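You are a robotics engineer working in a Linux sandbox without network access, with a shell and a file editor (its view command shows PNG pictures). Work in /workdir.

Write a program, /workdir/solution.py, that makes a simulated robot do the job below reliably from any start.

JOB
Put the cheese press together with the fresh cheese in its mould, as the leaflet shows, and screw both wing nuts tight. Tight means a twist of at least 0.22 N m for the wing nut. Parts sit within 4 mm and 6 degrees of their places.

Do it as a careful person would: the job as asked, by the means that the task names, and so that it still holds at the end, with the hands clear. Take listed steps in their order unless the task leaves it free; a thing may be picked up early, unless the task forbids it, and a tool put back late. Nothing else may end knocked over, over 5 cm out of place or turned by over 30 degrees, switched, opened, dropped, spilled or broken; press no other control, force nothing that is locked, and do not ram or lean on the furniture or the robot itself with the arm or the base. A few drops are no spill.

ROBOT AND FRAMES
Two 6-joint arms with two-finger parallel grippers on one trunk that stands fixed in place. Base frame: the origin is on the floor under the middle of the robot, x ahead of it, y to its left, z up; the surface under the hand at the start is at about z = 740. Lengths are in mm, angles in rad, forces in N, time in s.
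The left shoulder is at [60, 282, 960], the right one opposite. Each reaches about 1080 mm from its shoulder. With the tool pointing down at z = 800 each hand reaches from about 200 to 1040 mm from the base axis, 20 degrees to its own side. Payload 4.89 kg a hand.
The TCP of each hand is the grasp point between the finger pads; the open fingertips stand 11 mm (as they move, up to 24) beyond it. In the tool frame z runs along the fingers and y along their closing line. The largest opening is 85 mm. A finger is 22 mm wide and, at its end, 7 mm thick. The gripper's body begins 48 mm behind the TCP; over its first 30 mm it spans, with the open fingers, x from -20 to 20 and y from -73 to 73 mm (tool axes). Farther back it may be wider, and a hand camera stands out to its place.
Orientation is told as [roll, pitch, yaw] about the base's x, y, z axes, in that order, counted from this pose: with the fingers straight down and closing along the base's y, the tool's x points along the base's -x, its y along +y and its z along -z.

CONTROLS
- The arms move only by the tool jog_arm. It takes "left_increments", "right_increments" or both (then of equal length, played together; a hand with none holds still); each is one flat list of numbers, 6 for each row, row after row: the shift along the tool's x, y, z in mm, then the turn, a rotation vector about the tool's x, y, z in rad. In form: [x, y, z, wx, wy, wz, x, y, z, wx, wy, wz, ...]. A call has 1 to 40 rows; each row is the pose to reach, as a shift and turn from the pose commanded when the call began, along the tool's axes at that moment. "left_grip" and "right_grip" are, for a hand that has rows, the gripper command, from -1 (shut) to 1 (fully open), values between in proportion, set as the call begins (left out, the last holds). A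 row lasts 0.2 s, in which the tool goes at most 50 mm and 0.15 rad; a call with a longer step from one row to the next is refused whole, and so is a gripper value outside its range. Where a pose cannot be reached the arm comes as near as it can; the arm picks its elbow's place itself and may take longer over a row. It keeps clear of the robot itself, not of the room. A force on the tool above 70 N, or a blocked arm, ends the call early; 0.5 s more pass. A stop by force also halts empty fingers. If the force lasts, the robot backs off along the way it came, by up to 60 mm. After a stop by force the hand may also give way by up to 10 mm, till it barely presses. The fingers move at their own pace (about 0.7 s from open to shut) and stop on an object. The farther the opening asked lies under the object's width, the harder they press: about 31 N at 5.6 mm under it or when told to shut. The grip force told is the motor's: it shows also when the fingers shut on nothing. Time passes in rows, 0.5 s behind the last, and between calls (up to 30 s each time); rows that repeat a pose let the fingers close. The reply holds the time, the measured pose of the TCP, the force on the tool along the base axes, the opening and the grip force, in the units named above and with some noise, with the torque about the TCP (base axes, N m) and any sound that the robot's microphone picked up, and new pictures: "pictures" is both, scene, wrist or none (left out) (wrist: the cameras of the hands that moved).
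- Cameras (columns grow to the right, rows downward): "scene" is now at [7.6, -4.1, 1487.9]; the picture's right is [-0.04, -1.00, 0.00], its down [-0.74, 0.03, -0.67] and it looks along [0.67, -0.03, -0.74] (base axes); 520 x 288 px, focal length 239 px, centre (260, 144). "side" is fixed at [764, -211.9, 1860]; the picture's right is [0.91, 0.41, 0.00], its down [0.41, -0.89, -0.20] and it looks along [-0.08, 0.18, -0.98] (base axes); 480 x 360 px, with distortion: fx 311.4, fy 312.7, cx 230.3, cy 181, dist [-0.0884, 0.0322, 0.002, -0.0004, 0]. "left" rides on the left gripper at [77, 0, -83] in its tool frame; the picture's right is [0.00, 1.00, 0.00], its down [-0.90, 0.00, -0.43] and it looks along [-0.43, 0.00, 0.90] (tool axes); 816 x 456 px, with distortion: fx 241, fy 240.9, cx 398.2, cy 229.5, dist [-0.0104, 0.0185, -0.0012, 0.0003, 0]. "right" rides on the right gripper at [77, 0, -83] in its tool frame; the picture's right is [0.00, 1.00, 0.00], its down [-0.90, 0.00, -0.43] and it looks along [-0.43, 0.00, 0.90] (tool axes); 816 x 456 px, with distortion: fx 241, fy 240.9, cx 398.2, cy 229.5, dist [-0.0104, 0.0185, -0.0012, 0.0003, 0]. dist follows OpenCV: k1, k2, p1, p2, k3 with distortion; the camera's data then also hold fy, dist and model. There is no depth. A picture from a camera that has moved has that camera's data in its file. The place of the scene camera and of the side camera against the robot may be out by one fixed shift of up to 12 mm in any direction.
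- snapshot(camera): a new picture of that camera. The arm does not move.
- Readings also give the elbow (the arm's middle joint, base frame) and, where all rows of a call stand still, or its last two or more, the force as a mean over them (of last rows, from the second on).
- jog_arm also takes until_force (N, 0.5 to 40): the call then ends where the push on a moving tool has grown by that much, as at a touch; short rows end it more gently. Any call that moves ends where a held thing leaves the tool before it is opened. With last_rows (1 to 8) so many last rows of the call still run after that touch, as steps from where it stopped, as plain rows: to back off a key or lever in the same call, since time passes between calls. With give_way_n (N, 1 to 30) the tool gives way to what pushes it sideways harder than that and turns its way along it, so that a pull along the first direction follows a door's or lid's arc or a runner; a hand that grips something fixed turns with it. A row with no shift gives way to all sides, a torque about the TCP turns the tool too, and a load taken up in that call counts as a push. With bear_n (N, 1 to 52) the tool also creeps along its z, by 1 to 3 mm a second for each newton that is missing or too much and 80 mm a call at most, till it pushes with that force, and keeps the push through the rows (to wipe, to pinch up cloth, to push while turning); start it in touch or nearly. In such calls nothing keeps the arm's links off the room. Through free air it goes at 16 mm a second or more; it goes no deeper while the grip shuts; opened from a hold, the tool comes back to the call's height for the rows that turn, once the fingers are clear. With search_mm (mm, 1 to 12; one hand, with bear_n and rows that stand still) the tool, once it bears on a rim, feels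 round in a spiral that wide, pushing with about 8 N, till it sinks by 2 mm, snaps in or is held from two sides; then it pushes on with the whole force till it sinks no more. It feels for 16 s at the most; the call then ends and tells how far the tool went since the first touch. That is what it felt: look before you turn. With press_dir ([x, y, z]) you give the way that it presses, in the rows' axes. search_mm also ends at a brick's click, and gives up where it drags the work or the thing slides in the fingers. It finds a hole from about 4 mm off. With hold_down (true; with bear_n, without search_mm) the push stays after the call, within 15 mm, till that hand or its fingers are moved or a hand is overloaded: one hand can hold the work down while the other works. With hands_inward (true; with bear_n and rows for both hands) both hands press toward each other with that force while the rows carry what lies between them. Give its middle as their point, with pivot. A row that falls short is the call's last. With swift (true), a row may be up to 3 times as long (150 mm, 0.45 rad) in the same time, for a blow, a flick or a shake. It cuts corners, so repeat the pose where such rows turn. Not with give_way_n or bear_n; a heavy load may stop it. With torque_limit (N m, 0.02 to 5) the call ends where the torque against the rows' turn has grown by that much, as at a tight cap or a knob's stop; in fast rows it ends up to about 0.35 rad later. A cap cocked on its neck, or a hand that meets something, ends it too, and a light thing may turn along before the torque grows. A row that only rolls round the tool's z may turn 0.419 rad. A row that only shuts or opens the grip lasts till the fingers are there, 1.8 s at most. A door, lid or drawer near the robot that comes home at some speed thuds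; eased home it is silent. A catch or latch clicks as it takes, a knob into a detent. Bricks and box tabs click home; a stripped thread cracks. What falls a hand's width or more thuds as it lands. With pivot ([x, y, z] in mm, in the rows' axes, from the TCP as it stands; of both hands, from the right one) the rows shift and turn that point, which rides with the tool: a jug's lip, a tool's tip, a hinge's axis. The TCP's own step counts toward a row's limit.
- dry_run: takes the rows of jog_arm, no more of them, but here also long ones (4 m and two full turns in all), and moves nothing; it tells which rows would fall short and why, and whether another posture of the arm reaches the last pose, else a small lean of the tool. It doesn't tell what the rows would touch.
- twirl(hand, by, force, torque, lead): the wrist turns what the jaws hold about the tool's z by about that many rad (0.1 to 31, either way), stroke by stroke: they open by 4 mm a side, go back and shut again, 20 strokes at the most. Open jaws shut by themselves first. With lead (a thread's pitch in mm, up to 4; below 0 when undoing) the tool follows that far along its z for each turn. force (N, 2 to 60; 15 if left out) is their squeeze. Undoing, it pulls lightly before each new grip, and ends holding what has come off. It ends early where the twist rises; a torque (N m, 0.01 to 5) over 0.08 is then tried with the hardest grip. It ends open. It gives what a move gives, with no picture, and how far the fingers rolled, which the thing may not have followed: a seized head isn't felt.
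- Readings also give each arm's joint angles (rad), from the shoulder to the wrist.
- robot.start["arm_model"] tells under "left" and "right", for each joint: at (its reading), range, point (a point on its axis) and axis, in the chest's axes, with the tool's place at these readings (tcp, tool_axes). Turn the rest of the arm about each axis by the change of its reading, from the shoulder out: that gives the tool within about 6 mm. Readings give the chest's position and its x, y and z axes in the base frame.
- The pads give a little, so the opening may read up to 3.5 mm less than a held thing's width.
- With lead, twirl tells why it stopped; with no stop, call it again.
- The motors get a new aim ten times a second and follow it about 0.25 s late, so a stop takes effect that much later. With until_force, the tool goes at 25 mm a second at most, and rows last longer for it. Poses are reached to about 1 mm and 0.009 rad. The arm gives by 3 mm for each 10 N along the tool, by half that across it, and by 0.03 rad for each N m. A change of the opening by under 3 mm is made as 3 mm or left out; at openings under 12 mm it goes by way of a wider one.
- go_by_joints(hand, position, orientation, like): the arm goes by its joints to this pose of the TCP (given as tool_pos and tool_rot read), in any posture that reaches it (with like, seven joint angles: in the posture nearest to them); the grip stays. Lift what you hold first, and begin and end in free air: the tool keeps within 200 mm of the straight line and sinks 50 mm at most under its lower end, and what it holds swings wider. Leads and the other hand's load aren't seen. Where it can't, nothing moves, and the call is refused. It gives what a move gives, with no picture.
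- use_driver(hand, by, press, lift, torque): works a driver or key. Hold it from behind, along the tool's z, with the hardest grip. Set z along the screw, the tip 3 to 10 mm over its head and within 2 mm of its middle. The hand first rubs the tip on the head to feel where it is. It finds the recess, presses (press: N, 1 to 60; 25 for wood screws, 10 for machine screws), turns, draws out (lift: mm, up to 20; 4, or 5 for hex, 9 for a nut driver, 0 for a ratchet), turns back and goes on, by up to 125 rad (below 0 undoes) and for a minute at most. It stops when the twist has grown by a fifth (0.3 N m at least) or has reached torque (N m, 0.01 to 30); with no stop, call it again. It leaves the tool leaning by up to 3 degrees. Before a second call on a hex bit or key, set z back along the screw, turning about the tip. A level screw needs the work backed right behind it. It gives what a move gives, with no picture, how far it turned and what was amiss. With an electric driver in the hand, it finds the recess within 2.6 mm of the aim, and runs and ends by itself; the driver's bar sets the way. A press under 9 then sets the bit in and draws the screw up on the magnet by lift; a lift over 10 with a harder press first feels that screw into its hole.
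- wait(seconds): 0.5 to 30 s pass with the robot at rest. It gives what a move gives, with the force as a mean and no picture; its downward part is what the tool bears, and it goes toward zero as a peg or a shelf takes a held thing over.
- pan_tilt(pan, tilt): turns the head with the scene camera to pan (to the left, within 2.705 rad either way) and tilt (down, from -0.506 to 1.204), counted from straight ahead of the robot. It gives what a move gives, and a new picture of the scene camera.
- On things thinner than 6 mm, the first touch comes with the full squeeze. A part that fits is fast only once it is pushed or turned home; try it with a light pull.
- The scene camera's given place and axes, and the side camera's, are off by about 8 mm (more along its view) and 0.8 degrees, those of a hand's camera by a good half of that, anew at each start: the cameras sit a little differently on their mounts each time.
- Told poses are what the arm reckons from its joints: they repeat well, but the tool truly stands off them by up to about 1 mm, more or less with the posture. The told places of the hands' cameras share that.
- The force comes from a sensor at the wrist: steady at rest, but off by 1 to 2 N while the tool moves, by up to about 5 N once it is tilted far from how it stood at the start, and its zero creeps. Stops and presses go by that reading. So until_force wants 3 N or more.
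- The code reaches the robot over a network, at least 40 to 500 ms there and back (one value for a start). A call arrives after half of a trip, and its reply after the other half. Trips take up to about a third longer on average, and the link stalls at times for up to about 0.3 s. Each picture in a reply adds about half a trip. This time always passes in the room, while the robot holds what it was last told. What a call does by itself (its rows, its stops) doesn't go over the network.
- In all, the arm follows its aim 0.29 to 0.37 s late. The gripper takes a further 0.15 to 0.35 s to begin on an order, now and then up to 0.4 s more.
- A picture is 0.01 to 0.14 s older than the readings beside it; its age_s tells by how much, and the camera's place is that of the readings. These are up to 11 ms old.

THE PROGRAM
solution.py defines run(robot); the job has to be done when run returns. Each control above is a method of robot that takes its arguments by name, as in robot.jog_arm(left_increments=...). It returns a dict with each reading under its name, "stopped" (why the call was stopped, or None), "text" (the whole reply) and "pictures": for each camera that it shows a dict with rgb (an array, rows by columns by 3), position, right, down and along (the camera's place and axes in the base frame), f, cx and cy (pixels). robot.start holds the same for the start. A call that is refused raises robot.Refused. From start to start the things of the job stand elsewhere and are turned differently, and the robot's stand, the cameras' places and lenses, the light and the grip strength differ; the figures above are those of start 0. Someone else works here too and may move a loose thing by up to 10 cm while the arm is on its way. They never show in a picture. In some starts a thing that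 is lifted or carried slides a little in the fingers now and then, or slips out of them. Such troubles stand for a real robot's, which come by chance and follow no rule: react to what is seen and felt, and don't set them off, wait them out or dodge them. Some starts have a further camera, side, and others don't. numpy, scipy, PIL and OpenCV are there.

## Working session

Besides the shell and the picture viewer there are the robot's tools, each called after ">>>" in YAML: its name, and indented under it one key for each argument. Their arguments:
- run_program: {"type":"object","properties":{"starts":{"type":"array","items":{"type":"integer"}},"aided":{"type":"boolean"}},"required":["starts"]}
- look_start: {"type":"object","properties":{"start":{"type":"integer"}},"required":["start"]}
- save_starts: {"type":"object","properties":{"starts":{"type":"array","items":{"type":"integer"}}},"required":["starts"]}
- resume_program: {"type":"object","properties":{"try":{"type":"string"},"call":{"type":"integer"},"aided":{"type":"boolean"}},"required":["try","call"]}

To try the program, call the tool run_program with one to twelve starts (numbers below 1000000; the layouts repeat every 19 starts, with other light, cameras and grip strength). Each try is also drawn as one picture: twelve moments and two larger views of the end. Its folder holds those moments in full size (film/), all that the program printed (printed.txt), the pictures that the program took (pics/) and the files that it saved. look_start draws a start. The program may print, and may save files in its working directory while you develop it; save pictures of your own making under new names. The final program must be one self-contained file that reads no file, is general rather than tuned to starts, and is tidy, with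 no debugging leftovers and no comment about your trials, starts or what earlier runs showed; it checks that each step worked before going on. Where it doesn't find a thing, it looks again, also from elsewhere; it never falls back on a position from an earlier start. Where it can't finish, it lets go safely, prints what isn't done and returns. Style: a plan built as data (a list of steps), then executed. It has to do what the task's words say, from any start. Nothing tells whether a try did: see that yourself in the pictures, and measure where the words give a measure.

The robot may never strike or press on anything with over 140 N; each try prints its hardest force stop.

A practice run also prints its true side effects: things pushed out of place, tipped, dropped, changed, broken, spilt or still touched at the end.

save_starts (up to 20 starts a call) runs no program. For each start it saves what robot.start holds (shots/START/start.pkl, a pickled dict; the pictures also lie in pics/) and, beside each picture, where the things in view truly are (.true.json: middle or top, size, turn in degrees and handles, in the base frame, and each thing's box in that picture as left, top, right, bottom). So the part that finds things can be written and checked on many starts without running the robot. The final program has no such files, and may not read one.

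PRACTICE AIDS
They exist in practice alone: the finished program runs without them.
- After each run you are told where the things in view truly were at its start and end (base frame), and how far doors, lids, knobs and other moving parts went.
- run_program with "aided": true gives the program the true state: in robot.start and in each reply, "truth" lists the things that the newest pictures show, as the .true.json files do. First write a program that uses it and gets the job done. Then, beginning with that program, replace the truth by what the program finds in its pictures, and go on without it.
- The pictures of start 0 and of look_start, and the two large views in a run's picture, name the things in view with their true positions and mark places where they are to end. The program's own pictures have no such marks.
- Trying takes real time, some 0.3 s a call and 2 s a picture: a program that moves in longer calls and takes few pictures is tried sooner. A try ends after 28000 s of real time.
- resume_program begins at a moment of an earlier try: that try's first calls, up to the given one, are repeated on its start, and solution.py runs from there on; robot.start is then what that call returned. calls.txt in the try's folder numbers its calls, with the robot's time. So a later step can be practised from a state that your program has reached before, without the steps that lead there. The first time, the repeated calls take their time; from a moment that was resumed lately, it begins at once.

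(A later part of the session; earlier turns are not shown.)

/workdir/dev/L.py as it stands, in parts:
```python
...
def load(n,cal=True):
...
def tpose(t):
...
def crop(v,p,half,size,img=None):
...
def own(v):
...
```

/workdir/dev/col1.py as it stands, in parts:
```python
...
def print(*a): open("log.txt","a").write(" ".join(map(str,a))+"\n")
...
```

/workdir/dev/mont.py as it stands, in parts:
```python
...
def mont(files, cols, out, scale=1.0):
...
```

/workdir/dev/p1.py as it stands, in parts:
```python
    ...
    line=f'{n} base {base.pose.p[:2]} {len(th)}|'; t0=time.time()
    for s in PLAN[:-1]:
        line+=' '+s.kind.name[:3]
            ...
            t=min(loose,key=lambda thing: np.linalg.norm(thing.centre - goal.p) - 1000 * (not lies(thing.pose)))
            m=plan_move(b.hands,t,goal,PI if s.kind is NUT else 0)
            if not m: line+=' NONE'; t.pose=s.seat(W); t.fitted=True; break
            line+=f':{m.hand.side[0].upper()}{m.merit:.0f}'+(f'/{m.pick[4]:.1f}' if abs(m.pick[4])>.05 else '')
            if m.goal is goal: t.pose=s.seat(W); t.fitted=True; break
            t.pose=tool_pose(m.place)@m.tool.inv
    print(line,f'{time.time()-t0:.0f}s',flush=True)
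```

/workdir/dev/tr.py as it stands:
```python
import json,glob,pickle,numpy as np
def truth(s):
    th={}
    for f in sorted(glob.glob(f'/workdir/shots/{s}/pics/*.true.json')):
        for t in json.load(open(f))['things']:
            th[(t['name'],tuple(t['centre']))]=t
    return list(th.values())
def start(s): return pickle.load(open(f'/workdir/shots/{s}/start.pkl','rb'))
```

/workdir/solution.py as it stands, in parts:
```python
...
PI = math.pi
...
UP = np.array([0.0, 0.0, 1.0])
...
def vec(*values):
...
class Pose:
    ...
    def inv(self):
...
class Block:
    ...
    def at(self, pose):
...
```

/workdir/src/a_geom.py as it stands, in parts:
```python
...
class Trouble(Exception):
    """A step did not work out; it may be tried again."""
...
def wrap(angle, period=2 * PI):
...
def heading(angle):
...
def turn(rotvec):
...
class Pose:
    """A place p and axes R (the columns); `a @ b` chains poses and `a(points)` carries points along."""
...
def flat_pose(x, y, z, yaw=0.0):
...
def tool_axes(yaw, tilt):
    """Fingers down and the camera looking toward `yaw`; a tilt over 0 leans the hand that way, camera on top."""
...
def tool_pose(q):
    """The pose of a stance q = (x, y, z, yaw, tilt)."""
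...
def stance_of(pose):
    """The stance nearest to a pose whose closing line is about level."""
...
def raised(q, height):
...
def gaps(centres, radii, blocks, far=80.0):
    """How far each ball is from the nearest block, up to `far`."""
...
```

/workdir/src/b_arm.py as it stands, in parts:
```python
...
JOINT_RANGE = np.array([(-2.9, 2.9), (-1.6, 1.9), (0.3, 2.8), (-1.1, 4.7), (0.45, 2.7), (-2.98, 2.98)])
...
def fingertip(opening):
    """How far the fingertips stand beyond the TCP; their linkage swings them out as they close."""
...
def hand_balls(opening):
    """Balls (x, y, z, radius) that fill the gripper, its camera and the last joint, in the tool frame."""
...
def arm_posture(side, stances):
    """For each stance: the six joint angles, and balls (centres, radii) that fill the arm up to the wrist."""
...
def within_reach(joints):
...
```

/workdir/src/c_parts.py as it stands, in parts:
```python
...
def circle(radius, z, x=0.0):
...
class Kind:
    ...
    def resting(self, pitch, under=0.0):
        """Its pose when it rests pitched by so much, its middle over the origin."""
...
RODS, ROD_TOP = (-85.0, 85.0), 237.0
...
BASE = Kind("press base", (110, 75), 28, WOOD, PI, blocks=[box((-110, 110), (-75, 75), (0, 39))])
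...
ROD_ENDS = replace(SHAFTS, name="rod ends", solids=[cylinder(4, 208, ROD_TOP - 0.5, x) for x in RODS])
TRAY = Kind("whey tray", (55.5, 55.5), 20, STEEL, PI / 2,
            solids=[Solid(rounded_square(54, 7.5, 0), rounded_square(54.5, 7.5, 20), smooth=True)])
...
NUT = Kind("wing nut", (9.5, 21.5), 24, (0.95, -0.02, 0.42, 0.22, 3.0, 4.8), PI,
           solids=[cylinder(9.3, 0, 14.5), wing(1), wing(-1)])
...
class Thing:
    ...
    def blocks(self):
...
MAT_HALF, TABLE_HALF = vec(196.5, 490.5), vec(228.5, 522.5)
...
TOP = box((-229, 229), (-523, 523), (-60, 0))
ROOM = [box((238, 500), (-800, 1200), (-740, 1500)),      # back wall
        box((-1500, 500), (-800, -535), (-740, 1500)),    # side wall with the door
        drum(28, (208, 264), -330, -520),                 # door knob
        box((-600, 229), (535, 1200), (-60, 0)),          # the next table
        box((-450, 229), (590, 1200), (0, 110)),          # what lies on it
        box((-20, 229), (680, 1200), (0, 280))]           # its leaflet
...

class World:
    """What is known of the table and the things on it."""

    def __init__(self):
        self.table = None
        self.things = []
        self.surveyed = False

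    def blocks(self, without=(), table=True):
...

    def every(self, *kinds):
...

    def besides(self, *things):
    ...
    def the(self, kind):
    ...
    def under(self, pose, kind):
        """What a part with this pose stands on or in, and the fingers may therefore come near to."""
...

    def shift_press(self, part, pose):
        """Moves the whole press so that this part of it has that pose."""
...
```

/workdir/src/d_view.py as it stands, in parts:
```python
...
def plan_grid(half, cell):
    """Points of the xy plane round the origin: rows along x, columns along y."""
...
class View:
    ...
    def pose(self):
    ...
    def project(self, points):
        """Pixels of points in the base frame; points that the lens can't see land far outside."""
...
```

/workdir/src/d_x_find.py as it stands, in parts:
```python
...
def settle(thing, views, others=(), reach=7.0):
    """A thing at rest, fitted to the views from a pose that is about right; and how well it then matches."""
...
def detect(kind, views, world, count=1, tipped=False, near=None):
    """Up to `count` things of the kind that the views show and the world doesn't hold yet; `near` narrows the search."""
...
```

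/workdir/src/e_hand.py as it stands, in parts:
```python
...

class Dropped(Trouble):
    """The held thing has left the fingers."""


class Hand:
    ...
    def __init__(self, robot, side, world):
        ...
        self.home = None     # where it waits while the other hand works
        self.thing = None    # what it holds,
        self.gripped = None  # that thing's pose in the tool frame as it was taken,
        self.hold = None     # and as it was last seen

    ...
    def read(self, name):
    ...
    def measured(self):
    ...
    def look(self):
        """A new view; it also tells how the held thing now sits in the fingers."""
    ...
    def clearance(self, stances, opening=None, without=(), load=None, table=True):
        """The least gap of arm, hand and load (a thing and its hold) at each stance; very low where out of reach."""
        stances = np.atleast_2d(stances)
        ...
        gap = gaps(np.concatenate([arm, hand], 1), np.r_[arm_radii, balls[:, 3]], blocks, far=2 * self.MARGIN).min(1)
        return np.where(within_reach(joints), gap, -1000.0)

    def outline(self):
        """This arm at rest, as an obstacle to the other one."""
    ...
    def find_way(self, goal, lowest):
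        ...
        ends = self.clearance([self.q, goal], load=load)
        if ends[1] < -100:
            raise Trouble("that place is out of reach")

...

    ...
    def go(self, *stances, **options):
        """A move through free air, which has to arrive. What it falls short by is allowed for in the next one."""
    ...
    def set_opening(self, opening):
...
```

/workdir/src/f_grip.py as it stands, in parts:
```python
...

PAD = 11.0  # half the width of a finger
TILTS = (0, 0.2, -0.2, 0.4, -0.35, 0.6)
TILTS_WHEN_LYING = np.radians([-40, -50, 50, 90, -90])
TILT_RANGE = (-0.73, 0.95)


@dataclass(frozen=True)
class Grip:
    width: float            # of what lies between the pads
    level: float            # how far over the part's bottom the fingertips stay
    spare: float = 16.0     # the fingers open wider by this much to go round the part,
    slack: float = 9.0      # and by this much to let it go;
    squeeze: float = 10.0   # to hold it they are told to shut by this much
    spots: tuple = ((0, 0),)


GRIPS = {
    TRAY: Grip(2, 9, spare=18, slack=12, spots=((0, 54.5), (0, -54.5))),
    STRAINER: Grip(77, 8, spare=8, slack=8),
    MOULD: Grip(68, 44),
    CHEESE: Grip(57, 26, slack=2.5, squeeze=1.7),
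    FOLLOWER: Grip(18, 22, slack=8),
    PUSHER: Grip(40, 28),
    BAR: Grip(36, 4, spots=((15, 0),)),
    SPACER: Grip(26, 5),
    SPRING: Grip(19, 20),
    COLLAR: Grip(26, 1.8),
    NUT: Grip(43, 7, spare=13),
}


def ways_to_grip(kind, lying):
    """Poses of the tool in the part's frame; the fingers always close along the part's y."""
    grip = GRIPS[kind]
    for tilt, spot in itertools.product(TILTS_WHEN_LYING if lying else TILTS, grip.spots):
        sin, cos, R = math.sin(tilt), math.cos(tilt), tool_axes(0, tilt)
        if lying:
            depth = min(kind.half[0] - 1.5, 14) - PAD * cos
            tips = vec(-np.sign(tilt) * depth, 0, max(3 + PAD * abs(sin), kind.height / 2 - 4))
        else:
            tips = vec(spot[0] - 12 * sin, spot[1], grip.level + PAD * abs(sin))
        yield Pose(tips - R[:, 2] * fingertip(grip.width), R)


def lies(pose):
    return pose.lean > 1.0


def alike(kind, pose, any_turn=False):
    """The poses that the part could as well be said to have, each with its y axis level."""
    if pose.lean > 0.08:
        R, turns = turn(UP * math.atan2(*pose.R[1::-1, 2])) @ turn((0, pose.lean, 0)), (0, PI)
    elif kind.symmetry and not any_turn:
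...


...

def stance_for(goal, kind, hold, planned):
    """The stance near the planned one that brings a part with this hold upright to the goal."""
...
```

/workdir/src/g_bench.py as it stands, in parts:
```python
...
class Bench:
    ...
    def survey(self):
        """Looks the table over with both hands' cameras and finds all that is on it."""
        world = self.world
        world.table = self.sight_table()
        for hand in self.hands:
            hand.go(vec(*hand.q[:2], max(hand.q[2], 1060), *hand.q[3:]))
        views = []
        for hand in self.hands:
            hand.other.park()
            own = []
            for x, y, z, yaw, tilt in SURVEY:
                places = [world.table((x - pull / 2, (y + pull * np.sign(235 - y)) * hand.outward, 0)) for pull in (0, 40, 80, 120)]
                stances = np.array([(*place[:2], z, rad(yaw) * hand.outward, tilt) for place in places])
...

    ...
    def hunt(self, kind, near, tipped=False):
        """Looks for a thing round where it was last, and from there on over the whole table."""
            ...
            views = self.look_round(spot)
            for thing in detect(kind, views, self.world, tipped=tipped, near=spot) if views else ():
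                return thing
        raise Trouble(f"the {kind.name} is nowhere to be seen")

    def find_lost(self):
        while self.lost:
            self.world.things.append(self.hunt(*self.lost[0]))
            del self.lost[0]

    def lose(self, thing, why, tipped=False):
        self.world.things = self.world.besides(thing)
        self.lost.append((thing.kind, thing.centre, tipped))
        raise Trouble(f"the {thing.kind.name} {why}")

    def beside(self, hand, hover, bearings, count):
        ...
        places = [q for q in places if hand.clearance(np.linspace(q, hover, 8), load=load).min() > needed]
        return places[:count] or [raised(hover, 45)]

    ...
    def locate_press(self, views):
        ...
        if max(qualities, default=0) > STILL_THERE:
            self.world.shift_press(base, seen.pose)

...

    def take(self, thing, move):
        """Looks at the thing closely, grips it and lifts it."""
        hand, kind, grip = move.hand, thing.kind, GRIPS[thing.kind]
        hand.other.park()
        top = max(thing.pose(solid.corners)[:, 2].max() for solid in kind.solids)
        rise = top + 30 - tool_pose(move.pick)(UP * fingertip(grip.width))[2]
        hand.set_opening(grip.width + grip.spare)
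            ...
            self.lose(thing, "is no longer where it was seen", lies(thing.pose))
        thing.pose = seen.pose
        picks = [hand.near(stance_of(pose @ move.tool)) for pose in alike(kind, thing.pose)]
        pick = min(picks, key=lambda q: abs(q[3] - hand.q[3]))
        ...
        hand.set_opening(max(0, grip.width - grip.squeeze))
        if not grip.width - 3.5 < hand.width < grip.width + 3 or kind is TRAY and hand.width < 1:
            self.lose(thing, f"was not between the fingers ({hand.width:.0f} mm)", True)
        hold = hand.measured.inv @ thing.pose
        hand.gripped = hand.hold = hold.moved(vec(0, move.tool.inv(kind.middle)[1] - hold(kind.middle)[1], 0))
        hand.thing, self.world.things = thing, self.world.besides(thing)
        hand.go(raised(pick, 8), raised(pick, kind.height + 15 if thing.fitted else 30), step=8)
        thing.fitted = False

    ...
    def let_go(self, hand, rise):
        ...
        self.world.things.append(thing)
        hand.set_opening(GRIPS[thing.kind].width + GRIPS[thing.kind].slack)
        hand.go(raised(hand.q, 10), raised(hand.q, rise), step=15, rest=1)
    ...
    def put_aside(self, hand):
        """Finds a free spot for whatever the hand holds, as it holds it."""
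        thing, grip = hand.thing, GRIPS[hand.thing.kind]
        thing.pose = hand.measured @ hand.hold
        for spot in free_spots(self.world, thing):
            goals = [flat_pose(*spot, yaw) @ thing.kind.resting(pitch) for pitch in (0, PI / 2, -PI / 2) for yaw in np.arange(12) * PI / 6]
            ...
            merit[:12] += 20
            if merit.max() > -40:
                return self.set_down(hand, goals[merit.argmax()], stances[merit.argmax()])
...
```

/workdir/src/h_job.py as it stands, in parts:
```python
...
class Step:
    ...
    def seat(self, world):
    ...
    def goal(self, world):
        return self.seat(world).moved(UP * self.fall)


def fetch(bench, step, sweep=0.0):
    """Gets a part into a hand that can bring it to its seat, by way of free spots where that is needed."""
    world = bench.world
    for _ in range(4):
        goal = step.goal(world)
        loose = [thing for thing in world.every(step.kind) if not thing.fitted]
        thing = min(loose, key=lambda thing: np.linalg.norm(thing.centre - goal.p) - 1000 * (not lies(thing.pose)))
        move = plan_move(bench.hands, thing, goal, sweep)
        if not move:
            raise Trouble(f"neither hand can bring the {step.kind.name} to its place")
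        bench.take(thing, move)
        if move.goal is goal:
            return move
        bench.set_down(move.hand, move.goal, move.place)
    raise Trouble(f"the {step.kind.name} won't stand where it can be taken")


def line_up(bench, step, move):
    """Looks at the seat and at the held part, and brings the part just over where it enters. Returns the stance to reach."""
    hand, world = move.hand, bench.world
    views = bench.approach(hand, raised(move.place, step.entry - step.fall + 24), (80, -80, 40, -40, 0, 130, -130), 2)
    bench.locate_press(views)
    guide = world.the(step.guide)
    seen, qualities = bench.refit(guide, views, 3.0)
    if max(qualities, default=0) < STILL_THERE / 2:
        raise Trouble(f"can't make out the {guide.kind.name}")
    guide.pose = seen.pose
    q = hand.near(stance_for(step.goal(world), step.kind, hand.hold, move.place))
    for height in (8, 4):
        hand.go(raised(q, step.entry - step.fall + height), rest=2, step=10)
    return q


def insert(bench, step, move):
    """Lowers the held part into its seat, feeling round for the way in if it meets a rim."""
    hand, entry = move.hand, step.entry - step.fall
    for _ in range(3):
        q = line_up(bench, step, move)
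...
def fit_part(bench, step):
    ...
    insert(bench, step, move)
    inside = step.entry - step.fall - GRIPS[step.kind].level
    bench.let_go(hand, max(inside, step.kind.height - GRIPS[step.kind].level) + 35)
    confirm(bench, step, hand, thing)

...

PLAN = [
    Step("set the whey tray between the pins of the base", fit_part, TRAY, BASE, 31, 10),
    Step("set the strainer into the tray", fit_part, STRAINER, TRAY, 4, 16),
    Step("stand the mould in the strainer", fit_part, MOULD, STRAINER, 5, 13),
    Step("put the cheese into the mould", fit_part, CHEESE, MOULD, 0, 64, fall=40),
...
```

```bash
cd /workdir; python - <<'E'
p='/workdir/src/f_grip.py'; s=open(p).read()
a=s.index("PAD = 11.0"); b=s.index("@dataclass(frozen=True)\nclass Grip")
s=s[:a]+'''PAD = 11.0  # half the width of a finger
TILTS = (0, 0.2, -0.2, 0.4, -0.35, 0.6)
TILTS_WHEN_LYING = (0, 0.35, -0.35, 0.7, -0.7, 0.87)
TILT_RANGE = (-0.73, 0.9)


'''+s[b:]
s=s.replace('''    squeeze: float = 10.0   # to hold it they are told to shut by this much
''','''    squeeze: float = 10.0   # to hold it they are told to shut by this much,
    give: float = 3.5       # and may then read this much less
''')
s=s.replace("TRAY: Grip(2, 9, spare=18, slack=12, spots","TRAY: Grip(2.7, 9, spare=18, slack=12, give=1.5, spots")
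a=s.index("def ways_to_grip"); b=s.index("def lies(")
s=s[:a].rstrip("\n")+'''
NUT_END_ON = Grip(24, 1.5, spare=14, squeeze=20, give=12)


def ways_to_grip(kind, lying):
    """Grips, each with the tool's pose in the part's frame."""
    grip = GRIPS[kind]
    if lying:
        rest, tilts = kind.resting(PI / 2), TILTS_WHEN_LYING
        across = replace(grip, level=max(1.5, kind.half[0] - 14))
        ways = [(across, rest(UP * max(16, kind.height / 2))[:2], yaw) for yaw in (0, PI)]
        ways += [(NUT_END_ON, (0, 0), yaw) for yaw in (PI / 2, -PI / 2) if kind is NUT]
    else:
        rest, tilts = Pose(vec(0, 0, 0)), TILTS
        ways = [(grip, spot, 0) for spot in grip.spots]
    for (grip, spot, yaw), tilt in itertools.product(ways, tilts):
        R = tool_axes(yaw, tilt)
        tips = vec(*spot, grip.level + PAD * abs(math.sin(tilt))) - heading(yaw) * 8 * math.sin(tilt)
        yield grip, rest.inv @ Pose(tips - R[:, 2] * fingertip(grip.width), R)


'''+s[b:]
s=s.replace("turn((0, pose.lean, 0)), (0, PI)","turn((0, pose.lean, 0)), (0,) if lies(pose) else (0, PI)")
a=s.index("@dataclass\nclass Move"); b=s.index("def stance_for")
s=s[:a]+'''@dataclass
class Move:
    """How a hand takes a thing to a goal."""
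    hand: Hand
    grip: Grip
    tool: Pose  # in the thing's frame
    pick: np.ndarray
    place: np.ndarray
    goal: Pose
    merit: float


def merits(hand, stances, opening, without, needed=2.0, sweep=0.0):
    """How much room each stance has, down to it from above and while rolling on by `sweep`, less its awkwardness."""
    low, high = (-0.01, 0.01) if sweep else TILT_RANGE
    room = np.where((low < stances[:, 4]) & (stances[:, 4] < high), 30.0, -1.0)
    shifts = [(rise, 0) for rise in (0, 18, 45, 75, 110, 150)] + [(-30, -roll) for roll in np.arange(0, sweep, 0.26)]
    for rise, roll in shifts:
        fine = room > needed
        if fine.any():
            room[fine] = np.minimum(room[fine], hand.clearance(stances[fine] + (0, 0, rise, roll, 0), opening, without, table=rise > 0))
    joints = arm_posture(hand.side, stances)[0]
    to_limit = np.minimum(joints - JOINT_RANGE[:, 0], JOINT_RANGE[:, 1] - joints).min(1)
    return np.where(room > needed, 8 * to_limit.clip(0, 0.6) - 100 / room.clip(1) - 10 * np.abs(stances[:, 4]), -np.inf)


def best_move(hands, thing, goal, needed, sweep=0.0):
    """The roomiest way for one of the hands to take the thing to the goal, or None."""
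    kind, world, moves = thing.kind, hands[0].world, []
    starts, ends = alike(kind, thing.pose), alike(kind, goal, any_turn=kind is NUT)
    for hand, (grip, tool) in itertools.product(hands, ways_to_grip(kind, lies(thing.pose))):
        if abs((ends[0] @ tool).R[2, 1]) > 0.1:
            continue
        picks, places = (np.array([stance_of(pose @ tool) for pose in poses]) for poses in (starts, ends))
        at_pick = merits(hand, picks, grip.width + grip.spare, [thing, *world.under(thing.pose, kind)], needed)
        if np.isfinite(at_pick).any():
            at_place = merits(hand, places, grip.width + grip.slack, [thing, *world.under(goal, kind)], needed, sweep)
            merit = at_pick[:, None] + at_place - 0.5 * np.abs(wrap(picks[:, None, 3] - places[:, 3])) - 6 * (grip is NUT_END_ON)
            i, j = np.unravel_index(merit.argmax(), merit.shape)
            moves.append(Move(hand, grip, tool, picks[i], places[j], goal, merit[i, j]))
    return max((move for move in moves if np.isfinite(move.merit)), key=lambda move: move.merit, default=None)


def free_spots(hands, thing):
    """Places on the mat with room for the thing and a hand over it, the nearest first and none too close to another."""
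    world = hands[0].world
    spots = world.table(plan_grid(MAT_HALF - thing.kind.radius - 10, 20.0)).reshape(-1, 3)
    room = np.min([gaps(spots + UP * z, thing.kind.radius, world.blocks([thing], table=False)) for z in (5, 60, 120)], 0)
    spots, room = spots[room > 22], room[room > 22]
    overs = [np.c_[spots + UP * 80, np.full((len(spots), 2), (yaw, 0))] for yaw in (0, PI / 2, -PI / 2)]
    usable = np.any([hand.clearance(over, without=[thing]) > 15 for hand in hands for over in overs], 0)
    cost = np.where(usable, np.linalg.norm(spots - thing.centre, axis=1) - 2 * room, np.inf)
    while np.isfinite(cost).any():
        spot = spots[cost.argmin()]
        cost[np.linalg.norm(spots - spot, axis=1) < 55] = np.inf
        yield spot


def plan_move(hands, thing, seat, needed, sweep=0.0, detours=2):
    """The move to the seat; if there is none, the first of some moves by way of free spots that lead there."""
    direct = None if lies(thing.pose) else best_move(hands, thing, seat, needed, sweep)
    if direct or not detours:
        return direct
    spots = list(itertools.islice(free_spots(hands, thing), 25 if detours > 1 else 3))
    stops = [(Pose(spot), 0) for spot in spots]
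    if lies(thing.pose) and detours > 1:
        rest = thing.kind.resting(PI / 2)
        stops[4:4] = [(flat_pose(*spot, yaw) @ rest, 1) for spot in spots[:6] for yaw in (PI, PI / 2, -PI / 2, 0)]
    for goal, more in stops:
        move = best_move(hands, thing, goal, needed)
        if move:
            was, thing.pose = thing.pose, tool_pose(move.place) @ move.tool.inv
            onward = plan_move(hands, thing, seat, needed, sweep, more)
            thing.pose = was
            if onward:
                return move
    return None


'''+s[b:]
open(p,'w').write(s)

p='/workdir/src/g_bench.py'; s=open(p).read()
s=s.replace("hand, kind, grip = move.hand, thing.kind, GRIPS[thing.kind]","hand, kind, grip = move.hand, thing.kind, move.grip")
s=s.replace("if not grip.width - 3.5 < hand.width < grip.width + 3 or kind is TRAY and hand.width < 1:","if not grip.width - grip.give < hand.width < grip.width + 3:")
s=s.replace("hand.thing, self.world.things = thing, self.world.besides(thing)","hand.thing, hand.grip, self.world.things = thing, grip, self.world.besides(thing)")
s=s.replace("hand.set_opening(GRIPS[thing.kind].width + GRIPS[thing.kind].slack)","hand.set_opening(hand.grip.width + hand.grip.slack)")
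s=s.replace("thing, grip = hand.thing, GRIPS[hand.thing.kind]","thing, grip = hand.thing, hand.grip")
s=s.replace("free_spots(self.world, thing)","free_spots([hand], thing)")
s=s.replace("if merit.max() > -40:","if merit.max() > -50:")
open(p,'w').write(s)
p='/workdir/src/e_hand.py'; s=open(p).read()
s=s.replace("""        self.thing = None    # what it holds,
""","""        self.thing = None    # what it holds,
        self.grip = None     # by which grip,
""")
open(p,'w').write(s)
p='/workdir/src/h_job.py'; s=open(p).read()
s=s.replace("move = plan_move(bench.hands, thing, goal, sweep)","move = plan_move(bench.hands, thing, goal, 7.0, sweep) or plan_move(bench.hands, thing, goal, 2.0, sweep)")
open(p,'w').write(s)
p='/workdir/dev/p1.py'; s=open(p).read()
s=s.replace("m=plan_move(b.hands,t,goal,PI if s.kind is NUT else 0)","sw=PI if s.kind is NUT else 0; m=plan_move(b.hands,t,goal,7,sw)\n            if not m: line+='!'; m=plan_move(b.hands,t,goal,2,sw)")
s=s.replace("{m.merit:.0f}'","{m.merit+50:.0f}'+'e'*(m.grip is NUT_END_ON)")
s=s.replace("    print(line,f'","    line=line.split('|')[0]+line[line.index(' bar'):]\n    print(line,f'")
open(p,'w').write(s)
E
cd dev; (OMP_NUM_THREADS=1 python p1.py 0 1 2 3 4 5 6 7 8 9 > /tmp/o1 2>&1 & OMP_NUM_THREADS=1 python p1.py 10 11 12 13 14 15 16 17 18 > /tmp/o2 2>&1; wait; cat /tmp/o1 /tmp/o2 | sed 's/ spa.* col:[^ ]* / /')
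```

```text
0 base [656.  26.] 16 bar:L44 win:L47:R32/-0.7:L49 win:R49:R32/-0.7:R51 11s
1 base [565. -25.] 16 bar:R44 win:R43/0.3:R31/-0.7:R51 win:R32/0.9:R50 7s
2 base [739.  -9.] 16 bar:L44 win:R28/-0.7:R48 win! NONE 57s
3 base [651.  33.] 16 bar:R44 win!:R15e/-0.7:L49:R31/-0.7:L51 win:R34/-0.7:R50 26s
4 base [732.  44.] 16 bar:L42 win:R49:R33/-0.7:L50 win! NONE 56s
5 base [755. -35.] 16 bar:L44 win:R34/-0.7:R51 win:R42e:R33/-0.7:L50 21s
6 base [700. -15.] 16 bar:R44/0.2:L44 win:R49:L33/0.9:L50 win:R22e/-0.7:R31/-0.7:R49 9s
7 base [ 715. -174.] 16 bar:R42 win:L49:L33/0.9:R51 win:R28e/0.7:R31/-0.7:R49 9s
8 base [738. -36.] 16 bar:R43 win:R34/-0.7:R51 win! NONE 51s
9 base [ 762. -109.] 16 bar:R44 win! NONE win:R33/0.9:R50 97s
10 base [594. -82.] 16 bar:R43 win:R42/0.3:R31/-0.7:R50 win:R26e/-0.7:R31/-0.7:R49 11s
11 base [792.  -2.] 16 bar:R33 win:R48:R33/-0.7:L50 win! NONE 53s
12 base [761. -50.] 16 bar:R43 win! NONE win:R38/-0.3:L33/-0.7:R51 148s
13 base [586.  59.] 16 bar:R44 win:R48:R32/-0.7:R51 win:R25e/-0.7:R33/-0.7:L48 16s
14 base [658.  27.] 16 bar:L44 win:R36e/0.3:R33/-0.7:L48 win:R23e/-0.7:L33/0.9:R51 11s
15 base [678.  16.] 16 bar:R43 win! NONE win:R40/0.3:R27/-0.7:R51 122s
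16 base [770.   6.] 16 bar:L44 win:L49:L33/0.9:L51 win:R33/-0.7:R50 9s
17 base [650.  35.] 16 bar:R44 win:R33e/-0.3:R27/-0.7:L51 win:R32/-0.7:R49 9s
18 base [597.  25.] 16 bar:R44 win:R42/0.3:R24/-0.7:R51 win:R34/0.7:R24/-0.7:R51 12s
```

```bash
cd /workdir/dev; cat > p2.py <<'E'
src=open('p1.py').read().split("    line=f'{n} base")[0]+'''
    for t in W.every(NUT):
        res=[]
        for grip,tool in ways_to_grip(NUT,True):
            q=stance_of(alike(NUT,t.pose)[0]@tool); worst=(99,)
            for rise in (0,18,45,75,110,150):
                qq=raised(q,rise); J,C,r=arm_posture('right',qq[None]); B=hand_balls(grip.width+grip.spare); hb=np.vstack([tool_pose(qq)(B[:,:3]),C[0]]); rr=np.r_[B[:,3],r]
                names=[('room%d'%i,[x.at(W.table)]) for i,x in enumerate(ROOM)]+[(x.kind.name,x.blocks()) for x in W.besides(t)]+[('top',[TOP.at(W.table)])]*(rise>0)
                for nm,bl in names:
                    g=gaps(hb,rr,bl); i=g.argmin()
                    if g[i]<worst[0]: worst=(round(g[i]),nm,rise,B[i].round().tolist() if i<len(B) else f'arm{i-len(B)}')
                if not within_reach(J)[0] and worst[0]>-50: worst=(-50,'reach',rise,J[0].round(1).tolist())
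            res.append((*worst,'e'*(grip is NUT_END_ON),q[3:].round(1).tolist()))
        res.sort(key=lambda r:-r[0])
        if res[0][0]<9:
            print(n,W.table.inv(t.centre)[:2].round(),round(math.degrees(math.atan2(*t.pose.R[1::-1,2]))),'table',W.table.p[:2],'leaf',lp.p[:2].round())
            for r in res[:4]: print('    ',r)
'''
exec(src)
E
(OMP_NUM_THREADS=1 python p2.py 2 3 4 8 > /tmp/o1 2>&1 & OMP_NUM_THREADS=1 python p2.py 9 11 12 15 > /tmp/o2 2>&1; wait; cat /tmp/o1 /tmp/o2)
```

```text
3 [  -8. -163.] 136 table [655.  -5.] leaf [  15. -295.]
     (6, 'leaflet', 0, [7.0, 23.0, 19.0, 4.0], 'e', [-2.3, 0.7])
     (4, 'leaflet', 0, [7.0, -32.0, 16.0, 4.0], '', [2.4, 0.7])
     (4, 'leaflet', 0, [-7.0, 32.0, 16.0, 4.0], '', [-0.8, -0.7])
     (3, 'press base', 0, [-40.0, -8.0, -101.0, 24.0], '', [2.4, 0.9])
```

```bash
cd /workdir/dev; cat > p2.py <<'E'
src=open('p1.py').read().split("    line=f'{n} base")[0]+'''
    for s in PLAN[-3:-1]:
        g=s.goal(W); tool=next(ways_to_grip(NUT,False))[1]; P=np.array([stance_of(p@tool) for p in alike(NUT,g,True)])
        for h in b.hands:
            m=merits(h,P,52,W.under(g,NUT),2,PI); c=h.clearance(P,52,W.under(g,NUT)); 
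            i=c.argmax(); J,C,r=arm_posture(h.side,P[i:i+1]); worst=(99,)
            for nm,bl in [('room%d'%i,[x.at(W.table)]) for i,x in enumerate(ROOM)]+[(x.kind.name,x.blocks()) for x in W.things]+[('other',h.other.outline())]:
                gg=gaps(C[0],r,bl)
                if gg.min()<worst[0]: worst=(round(gg.min()),nm,int(gg.argmin()))
            print(n,W.table.inv(g.p)[:2].round(),g.p[:2].round(),h.side,np.isfinite(m).sum(),''.join('x' if x<-100 else '.' if x<2 else 'o' for x in c),worst,J[0].round(1))
'''
exec(src)
E
python p2.py 2 4 8 9 11 12 15
```

```text
2 [-61.  50.] [654. -10.] left 11 ooooooooooxooooooooooooo (80, 'room0', 0) [0.4 0.6 1.2 1.7 1.6 1.2]
2 [-61.  50.] [654. -10.] right 10 oooooooooooooxxooooooooo (80, 'room0', 0) [ 0.4  0.6  1.2  1.8  1.6 -0.4]
2 [109.  52.] [824.  -8.] left 0 xxxxxxxxxxxxxxxxxxxxxxxx (80, 'room0', 0) [0.4 1.2 0.  1.2 1.6 0.4]
2 [109.  52.] [824.  -8.] right 0 xxxxxxxxxxxxxxxxxxxxxxxx (80, 'room0', 0) [0.3 1.1 0.3 1.3 1.6 0.3]
4 [ 14. 128.] [671. 103.] left 11 oooooooooooxoooooooooooo (80, 'room0', 0) [0.3 0.5 1.3 1.8 1.6 2.9]
4 [ 14. 128.] [671. 103.] right 0 ooooooooooooooxooooooooo (80, 'room0', 0) [ 0.5  0.8  0.8  1.6  1.6 -2.1]
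4 [134.   7.] [793. -15.] left 0 ooooooooooxx.ooooooooooo (80, 'room0', 0) [0.4 1.  0.5 1.4 1.6 0.1]
4 [134.   7.] [793. -15.] right 0 oooooooooooo.xoooooooooo (80, 'room0', 0) [0.3 0.9 0.6 1.5 1.6 0.6]
8 [79. -1.] [ 744. -121.] left 0 xxxxxxxxxxxxxxxxxxxxxxxx (80, 'room0', 0) [0.5 1.1 0.2 1.3 1.6 0.5]
8 [79. -1.] [ 744. -121.] right 11 oooooooooooooxoooooooooo (80, 'room0', 0) [ 0.2  0.6  1.1  1.7  1.6 -1.3]
8 [ 67. 169.] [732.  49.] left 11 oooooooooooxoooooooooooo (80, 'room0', 0) [0.3 0.7 1.  1.7 1.6 2.7]
8 [ 67. 169.] [732.  49.] right 0 ooooooooooooooxooooooooo (80, 'room0', 0) [ 0.4  0.8  0.7  1.6  1.6 -1.9]
9 [113. 104.] [828. -56.] left 0 xxxxxxxxxxxxxxxxxxxxxxxx (80, 'room0', 0) [0.4 1.2 0.  1.2 1.6 0.4]
9 [113. 104.] [828. -56.] right 0 oooooooooooooxoooooooooo (80, 'room0', 0) [ 0.3  1.   0.5  1.5  1.6 -0.5]
9 [-19.  -2.] [ 696. -162.] left 0 ooooooooooxooooooooooooo (80, 'room0', 0) [0.6 1.  0.3 1.4 1.6 1.4]
9 [-19.  -2.] [ 696. -162.] right 11 oooooooooooooxoooooooooo (80, 'room0', 0) [ 0.2  0.5  1.3  1.8  1.6 -0.6]
11 [ 52. 139.] [767.  79.] left 11 oooooooooooxoooooooooooo (80, 'room0', 0) [0.3 0.7 0.9 1.6 1.6 2.6]
11 [ 52. 139.] [767.  79.] right 0 xxxxxxxxxxxxxxxxxxxxxxxx (80, 'room0', 0) [0.5 1.1 0.3 1.4 1.6 0.5]
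11 [102. -23.] [817. -83.] left 0 xxxxxxxxxxxxxxxxxxxxxxxx (80, 'room0', 0) [0.4 1.2 0.  1.2 1.6 0.4]
11 [102. -23.] [817. -83.] right 0 oooooooooooooxoooooooooo (80, 'room0', 0) [ 0.3  0.9  0.7  1.5  1.6 -0. ]
12 [186.  -0.] [846. -50.] left 0 xxxxxxxxxxxxxxxxxxxxxxxx (39, 'room0', 3) [0.4 1.2 0.  1.2 1.6 0.4]
12 [186.  -0.] [846. -50.] right 0 xxxxxxxxxxxxxxxxxxxxxxxx (56, 'room0', 0) [0.3 1.1 0.2 1.3 1.6 0.3]
12 [16.  0.] [676. -50.] left 11 ooooooooooxooooooooooooo (80, 'room0', 0) [0.5 0.7 1.  1.7 1.6 2.8]
12 [16.  0.] [676. -50.] right 11 oooooooooooooxoooooooooo (80, 'room0', 0) [ 0.4  0.5  1.2  1.8  1.6 -2. ]
15 [98. 24.] [763.  19.] left 0 oooooooooooxoooooooooooo (80, 'room0', 0) [0.4 0.8 0.8 1.6 1.6 1.9]
15 [98. 24.] [763.  19.] right 0 oooooooooooooxxooooooooo (80, 'room0', 0) [ 0.4  0.9  0.7  1.5  1.6 -1.2]
15 [-72.  18.] [593.  13.] left 11 ooooooooooxooooooooooooo (80, 'room0', 0) [0.5 0.4 1.4 1.8 1.6 2. ]
15 [-72.  18.] [593.  13.] right 11 ooooooooooooooxooooooooo (80, 'room0', 0) [ 0.5  0.5  1.3  1.8  1.6 -1.1]
```

```bash
cd /workdir/dev; cat > d4.py <<'E'
from L import *
ims=[]
for n in (20,21,33):
    st,cams,V=load(n)
    vs=[v for v in V if v.tag=='press base']; v=vs[0]
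    t=Thing(*tpose(own(v))); t,q=settle(t,vs)
    for loc in ((30,60,32),(-30,-60,32)):
        im,M=crop(v,t.pose(loc),45,300)
        for x,y in itertools.product((-1,1),(-1,1)):
          for a,b in((30,60),(60,30)):
            for z in (28,38):
                for p in v.project(t.pose(circle(3,z)+(x*a,y*b,0)))[::2]:
                    q=M@np.r_[p,1]; cv2.circle(im,(int(q[0]*8),int(q[1]*8)),5,(0,255,0) if z==28 else (255,0,255),-1,cv2.LINE_AA,3)
        ims.append(im)
    e=Thing(ROD_ENDS,t.pose); im,M=crop(v,t.pose((85*np.sign(t.pose.inv(v.pose.p)[0]),0,225)),25,300); ims.append(im)
mont(ims,3,'/workdir/v/a.png')
E
python d4.py; python -c "
import tr; print([(j['range']) for j in tr.start(0)['arm_model']['right']['joints']])" 2>&1 | tail -1
```

```text
KeyError: 'joints'
```

View /workdir/v/a.png

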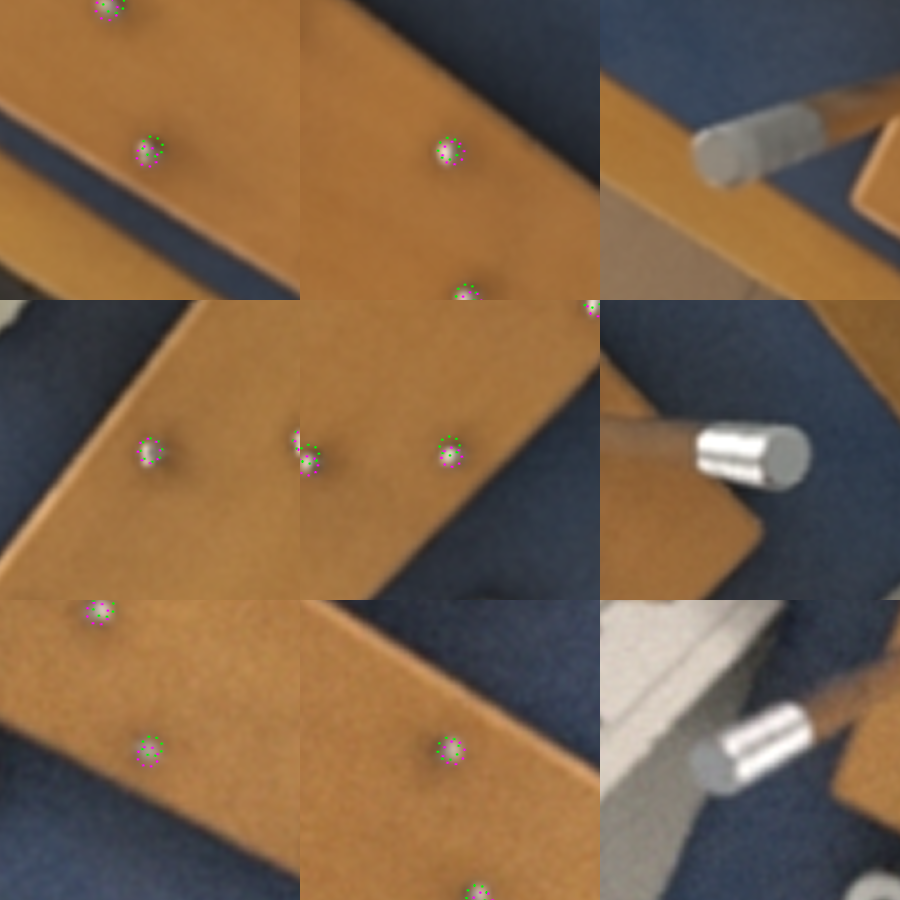

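```bash
cd /workdir; python - <<'E'
p='/workdir/src/f_grip.py'; s=open(p).read()
s=s.replace("""    spots: tuple = ((0, 0),)
""","""    spots: tuple = ((0, 0, 0),)  # where on the part the hand takes it: x, y and its yaw
""")
s=s.replace("spots=((0, 54.5), (0, -54.5))","spots=((0, 54.5, 0), (0, -54.5, 0))").replace("spots=((15, 0),)","spots=((15, 0, 0),)")
s=s.replace("GRIPS = {\n","GRIPS = {\n    BASE: Grip(65, 33, spots=((0, 60, PI / 2), (0, -60, PI / 2))),  # across two of its pins\n")
s=s.replace("""        ways = [(across, rest(UP * max(16, kind.height / 2))[:2], yaw) for yaw in (0, PI)]
        ways += [(NUT_END_ON, (0, 0), yaw) for yaw in (PI / 2, -PI / 2) if kind is NUT]
""","""        ways = [(across, (max(0, 16 - kind.height / 2), 0, yaw)) for yaw in (0, PI)]
        ways += [(NUT_END_ON, (0, 0, yaw)) for yaw in (PI / 2, -PI / 2) if kind is NUT]
""")
s=s.replace("ways = [(grip, spot, 0) for spot in grip.spots]","ways = [(grip, spot) for spot in grip.spots]")
s=s.replace("for (grip, spot, yaw), tilt in","for (grip, (x, y, yaw)), tilt in").replace("tips = vec(*spot, grip.level","tips = vec(x, y, grip.level")
a=s.index("def merits("); b=s.index("    joints = arm_posture(hand.side, stances)[0]")
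s=s[:a]+'''def merits(hand, stances, opening, without, needed=2.0, headroom=50.0, sweep=0.0):
    """How good each stance is: its room, also on the way down to it and while rolling on by `sweep`, less its awkwardness.

    It has to be within reach up to `headroom` higher."""
    low, high = (-0.01, 0.01) if sweep else TILT_RANGE
    room = np.where((low < stances[:, 4]) & (stances[:, 4] < high), 30.0, -1.0)
    shifts = [(rise, 0) for rise in (0, headroom, 18, 45, 75, 110, 150)] + [(-30, -roll) for roll in np.arange(0, sweep, 0.26)]
    for rise, roll in shifts:
        fine = room > needed
        if fine.any():
            gap = hand.clearance(stances[fine] + (0, 0, rise, roll, 0), opening, without, table=rise > 0)
            room[fine] = np.minimum(room[fine], np.where((gap == BEYOND_REACH) & (rise > headroom), 20, gap))
'''+s[b:]
s=s.replace("def best_move(hands, thing, goal, needed, sweep=0.0):","def best_move(hands, thing, goal, needed, **demands):")
s=s.replace("*world.under(goal, kind)], needed, sweep)","*world.under(goal, kind)], needed, **demands)")
s=s.replace("def plan_move(hands, thing, seat, needed, sweep=0.0, detours=2):","def plan_move(hands, thing, seat, needed, detours=2, **demands):")
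s=s.replace("best_move(hands, thing, seat, needed, sweep)","best_move(hands, thing, seat, needed, **demands)")
s=s.replace("plan_move(hands, thing, seat, needed, sweep, more)","plan_move(hands, thing, seat, needed, more, **demands)")
open(p,'w').write(s)

p='/workdir/src/e_hand.py'; s=open(p).read()
s=s.replace("gap, -1000.0)","gap, BEYOND_REACH)").replace("if ends[1] < -100:","if ends[1] == BEYOND_REACH:").replace("; very low where out of reach.",".")
s=s.replace('class Dropped(Trouble):','BEYOND_REACH = -1000.0  # counts as the clearance of a stance that the arm can\'t take\n\n\nclass Dropped(Trouble):')
open(p,'w').write(s)

p='/workdir/src/g_bench.py'; s=open(p).read()
s=s.replace("return places[:count] or [raised(hover, 45)]","return places[:count] or [hover]")
s=s.replace('''    def take(self, thing, move):
        """Looks at the thing closely, grips it and lifts it."""
''','''    def grip(self, thing, move):
        """Looks at the thing closely and closes the fingers on it."""
''')
s=s.replace('''        hold = hand.measured.inv @ thing.pose
''','''
    def take(self, thing, move):
        hand, kind = move.hand, thing.kind
        self.grip(thing, move)
        hold = hand.measured.inv @ thing.pose
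''')
s=s.replace("hand.thing, hand.grip, self.world.things = thing, grip, self","hand.thing, hand.grip, self.world.things = thing, move.grip, self")
s=s.replace("hand.go(raised(pick, 8), raised(pick, kind.height + 15 if thing.fitted else 30), step=8)","hand.go(raised(hand.q, 4), raised(hand.q, kind.height + 15 if thing.fitted else 30), step=9)")
s=s.replace("        thing.pose = seen.pose\n        picks","        self.world.place(thing, seen.pose)\n        picks")
s=s.replace("self.world.shift_press(base, seen.pose)","self.world.place(base, seen.pose)")
s=s.replace('''        self.world.things = self.world.besides(thing)
        self.lost.append((thing.kind, thing.centre, tipped))
''','''        if thing.kind is not BASE:
            self.world.things = self.world.besides(thing)
        self.lost.append((thing.kind, thing.centre, tipped))
''')
s=s.replace('''        while self.lost:
            self.world.things.append(self.hunt(*self.lost[0]))
            del self.lost[0]
''','''        world = self.world
        while self.lost:
            thing = self.hunt(*self.lost[0])
            if thing.kind is BASE:
                base = world.the(BASE)
                world.place(base, flat_pose(*thing.pose.p, base.pose.yaw + wrap(thing.pose.yaw - base.pose.yaw, PI)))
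            else:
                world.things.append(thing)
            del self.lost[0]
''')
s=s.replace('''            for thing in detect(kind, views, self.world, tipped=tipped, near=spot) if views else ():
''','''            known = World(self.world.table, [thing for thing in self.world.things if not (thing.fitted and kind is BASE)])
            for thing in detect(kind, views, known, tipped=tipped, near=spot) if views else ():
''')
open(p,'w').write(s)

p='/workdir/src/c_parts.py'; s=open(p).read()
a=s.index("    def shift_press")
s=s[:a]+'''    def place(self, thing, pose):
        """Gives the thing a new pose; the base takes along all that has been fitted to it."""
        change = pose @ thing.pose.inv
        for moved in [other for other in self.things if other.fitted] if thing.kind is BASE else [thing]:
            moved.pose = change @ moved.pose
'''
s=s.replace('''class World:
    """What is known of the table and the things on it."""

    def __init__(self):
        self.table = None
        self.things = []
        self.surveyed = False
''','''@dataclass
class World:
    """What is known of the table and the things on it."""
    table: Pose = None
    things: list = field(default_factory=list)
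    surveyed: bool = False
''')
open(p,'w').write(s)

p='/workdir/src/h_job.py'; s=open(p).read()
s=s.replace('''        return self.seat(world).moved(UP * self.fall)

''','''        return self.seat(world).moved(UP * self.fall)

    @property
    def hover(self):
        """How far over its goal the part waits while the hand takes aim."""
        return self.entry - self.fall + 24


def draw_near(bench, step):
    """Slides the base a little, if no hand could turn a nut on one of its rods where it stands."""
    world, base = bench.world, bench.world.the(BASE)
    grip, tool = next(ways_to_grip(NUT, False))
    press = [thing for thing in world.things if thing.fitted]
    balls = BASE.balls()

    def workable(pose):
        overs = [np.array([stance_of(nut @ tool) for nut in alike(NUT, Pose(pose((rod, 0, ROD_TOP))), True)]) for rod in RODS]
        return all(any(np.isfinite(merits(hand, over, grip.width + grip.spare, press, 7.0, 40.0, PI)).any() for hand in bench.hands)
                   for over in overs)

    if workable(base.pose):
        return
    for distance, bearing in itertools.product((20, 32, 44), np.arange(24) * PI / 12):
        goal = base.pose.moved(distance * heading(bearing))
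        if gaps(goal(balls[:, :3]), balls[:, 3], world.blocks(press, table=False)).min() < 4 or not workable(goal):
            continue
        move = best_move(bench.hands, base, base.pose, 7.0)
        if move and move.hand.clearance(move.pick + np.r_[goal.p - base.pose.p, 0, 0], move.grip.width, press, table=False)[0] > 7:
            hand = move.hand
            bench.grip(base, move)
            before = hand.measured.p
            hand.move(hand.q + np.r_[distance * heading(bearing)[:2], 0, 0, 0], step=3, rest=1, until_force=25)
            world.place(base, base.pose.moved((hand.measured.p - before) * (1, 1, 0)))
            hand.set_opening(move.grip.width + move.grip.slack)
            hand.go(raised(hand.q, 45), step=15, rest=1)
            bench.locate_press([hand.look()])
            if workable(base.pose):
                return
            break
    raise Trouble("a rod is out of reach")

''')
s=s.replace("def fetch(bench, step, sweep=0.0):","def fetch(bench, step, **demands):")
s=s.replace("move = plan_move(bench.hands, thing, goal, 7.0, sweep) or plan_move(bench.hands, thing, goal, 2.0, sweep)",
"moves = (plan_move(bench.hands, thing, goal, needed, headroom=step.hover + 6, **demands) for needed in (7.0, 2.0))\n        move = next(filter(None, moves), None)")
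s=s.replace("raised(move.place, step.entry - step.fall + 24)","raised(move.place, step.hover)")
s=s.replace('''    inside = step.entry - step.fall - GRIPS[step.kind].level
    bench.let_go(hand, max(inside, step.kind.height - GRIPS[step.kind].level) + 35)
''','''    bench.let_go(hand, max(step.hover, step.kind.height - move.grip.level + 25))
''')
s=s.replace("PLAN = [\n",'PLAN = [\n    Step("see that the base stands within reach", draw_near),\n')
open(p,'w').write(s)

p='/workdir/dev/p1.py'; s=open(p).read()
s=s.replace("m=plan_move(b.hands,t,goal,7,sw)","m=plan_move(b.hands,t,goal,7,sweep=sw,headroom=s.hover+6)").replace("m=plan_move(b.hands,t,goal,2,sw)","m=plan_move(b.hands,t,goal,2,sweep=sw,headroom=s.hover+6)")
s=s.replace("    for s in PLAN[:-1]:","""    p0=base.pose.p; b.grip=lambda t,m: (setattr(m.hand,'q',m.pick),print('grip',m.hand.side,m.pick)); b.locate_press=lambda v:0
    for h in b.hands:
        h.move=(lambda h: lambda q,**k: h.reading.update({h.side+'_tool_pos':h.measured.p+(q-h.q)[:3]}))(h); h.set_opening=h.go=h.look=lambda *a,**k:0
    try: draw_near(b,0); line=f'{n} shift {base.pose.p-p0} |'
    except Trouble as e: print(n,e)
    for s in PLAN[1:-1]:""")
open(p,'w').write(s)
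E
cd dev; (OMP_NUM_THREADS=1 python p1.py 0 1 2 3 4 5 6 7 8 9 > /tmp/o1 2>&1 & OMP_NUM_THREADS=1 python p1.py 10 11 12 13 14 15 16 17 18 > /tmp/o2 2>&1; wait; cat /tmp/o1 /tmp/o2 | sed 's/ spa.* col:[^ ]* / /'; grep -c '[a-z][a-z][a-z]!' /tmp/o1 /tmp/o2)
```

```text
0 shift [0. 0. 0.]  bar:L44 win:L47:R32/-0.7:R50 win:R49:R32/-0.7:R51 13s
1 shift [0. 0. 0.]  bar:R44 win:R43/0.3:R31/-0.7:R51 win:R32/0.9:R50 9s
grip left [737.95  50.99 790.58   1.59   0.  ]
2 shift [-19.32  -5.18   0.  ]  bar:L44 win:R28/-0.7:R48 win:R27/0.7:R32/-0.7:R46 10s
3 shift [0. 0. 0.]  bar:R44 win!:R11e/-0.3:L49:R31/-0.7:L51 win:R32/-0.7:R51 17s
4 shift [0. 0. 0.]  bar:L42 win:R49:R33/-0.7:L50 win:R34/0.7:R32/-0.7:R48 16s
5 shift [0. 0. 0.]  bar:L44 win:R34/-0.7:R51 win:R44:R31/-0.7:R48 9s
6 shift [0. 0. 0.]  bar:R44/0.2:L44 win:R49:L33/0.9:R50 win:R22e/-0.7:R31/-0.7:R49 12s
7 shift [0. 0. 0.]  bar:R42 win:L49:L33/0.9:R51 win:R28e/0.7:R31/-0.7:R49 12s
8 shift [0. 0. 0.]  bar:R43 win:R34/-0.7:R51 win:R34/0.4:R30/-0.7:R48 9s
grip left [724.24 -62.37 790.58  -0.89   0.  ]
9 shift [-10.    17.32   0.  ]  bar:R44 win:R47:R32/-0.7:R47 win:R33/0.9:R50 10s
10 shift [0. 0. 0.]  bar:R43 win:R42/0.3:R31/-0.7:R50 win:R26e/-0.7:R31/-0.7:R49 12s
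11 shift [0. 0. 0.]  bar:R34 win:R48:R33/-0.7:L50 win:R28/0.7:R26/-0.7:R49 16s
grip left [761.    10.   790.58   1.57   0.  ]
12 shift [-30.91   8.28   0.  ]  bar:R43 win:R32/-0.7:R44 win:R38/-0.3:R33/-0.7:R51 13s
13 shift [0. 0. 0.]  bar:R44 win:R48:R32/-0.7:R51 win:R19e/-0.7:R33/-0.7:R51 12s
14 shift [0. 0. 0.]  bar:L44 win:R36e/0.3:R32/-0.7:R50 win:R23e/-0.7:L33/0.9:R51 12s
15 shift [0. 0. 0.]  bar:R43 win:R46:R33/-0.7:R49 win:R40/0.3:R27/-0.7:R51 15s
16 shift [0. 0. 0.]  bar:L44 win:L49:L33/0.9:L51 win:R33/-0.7:R50 11s
17 shift [0. 0. 0.]  bar:R44 win:R33e/-0.3:R28/-0.7:R48 win:R32/-0.7:R49 8s
18 shift [0. 0. 0.]  bar:R44 win:R42/0.3:R24/-0.7:R51 win:R34/0.7:R24/-0.7:R51 13s
/tmp/o1:1
/tmp/o2:0
```

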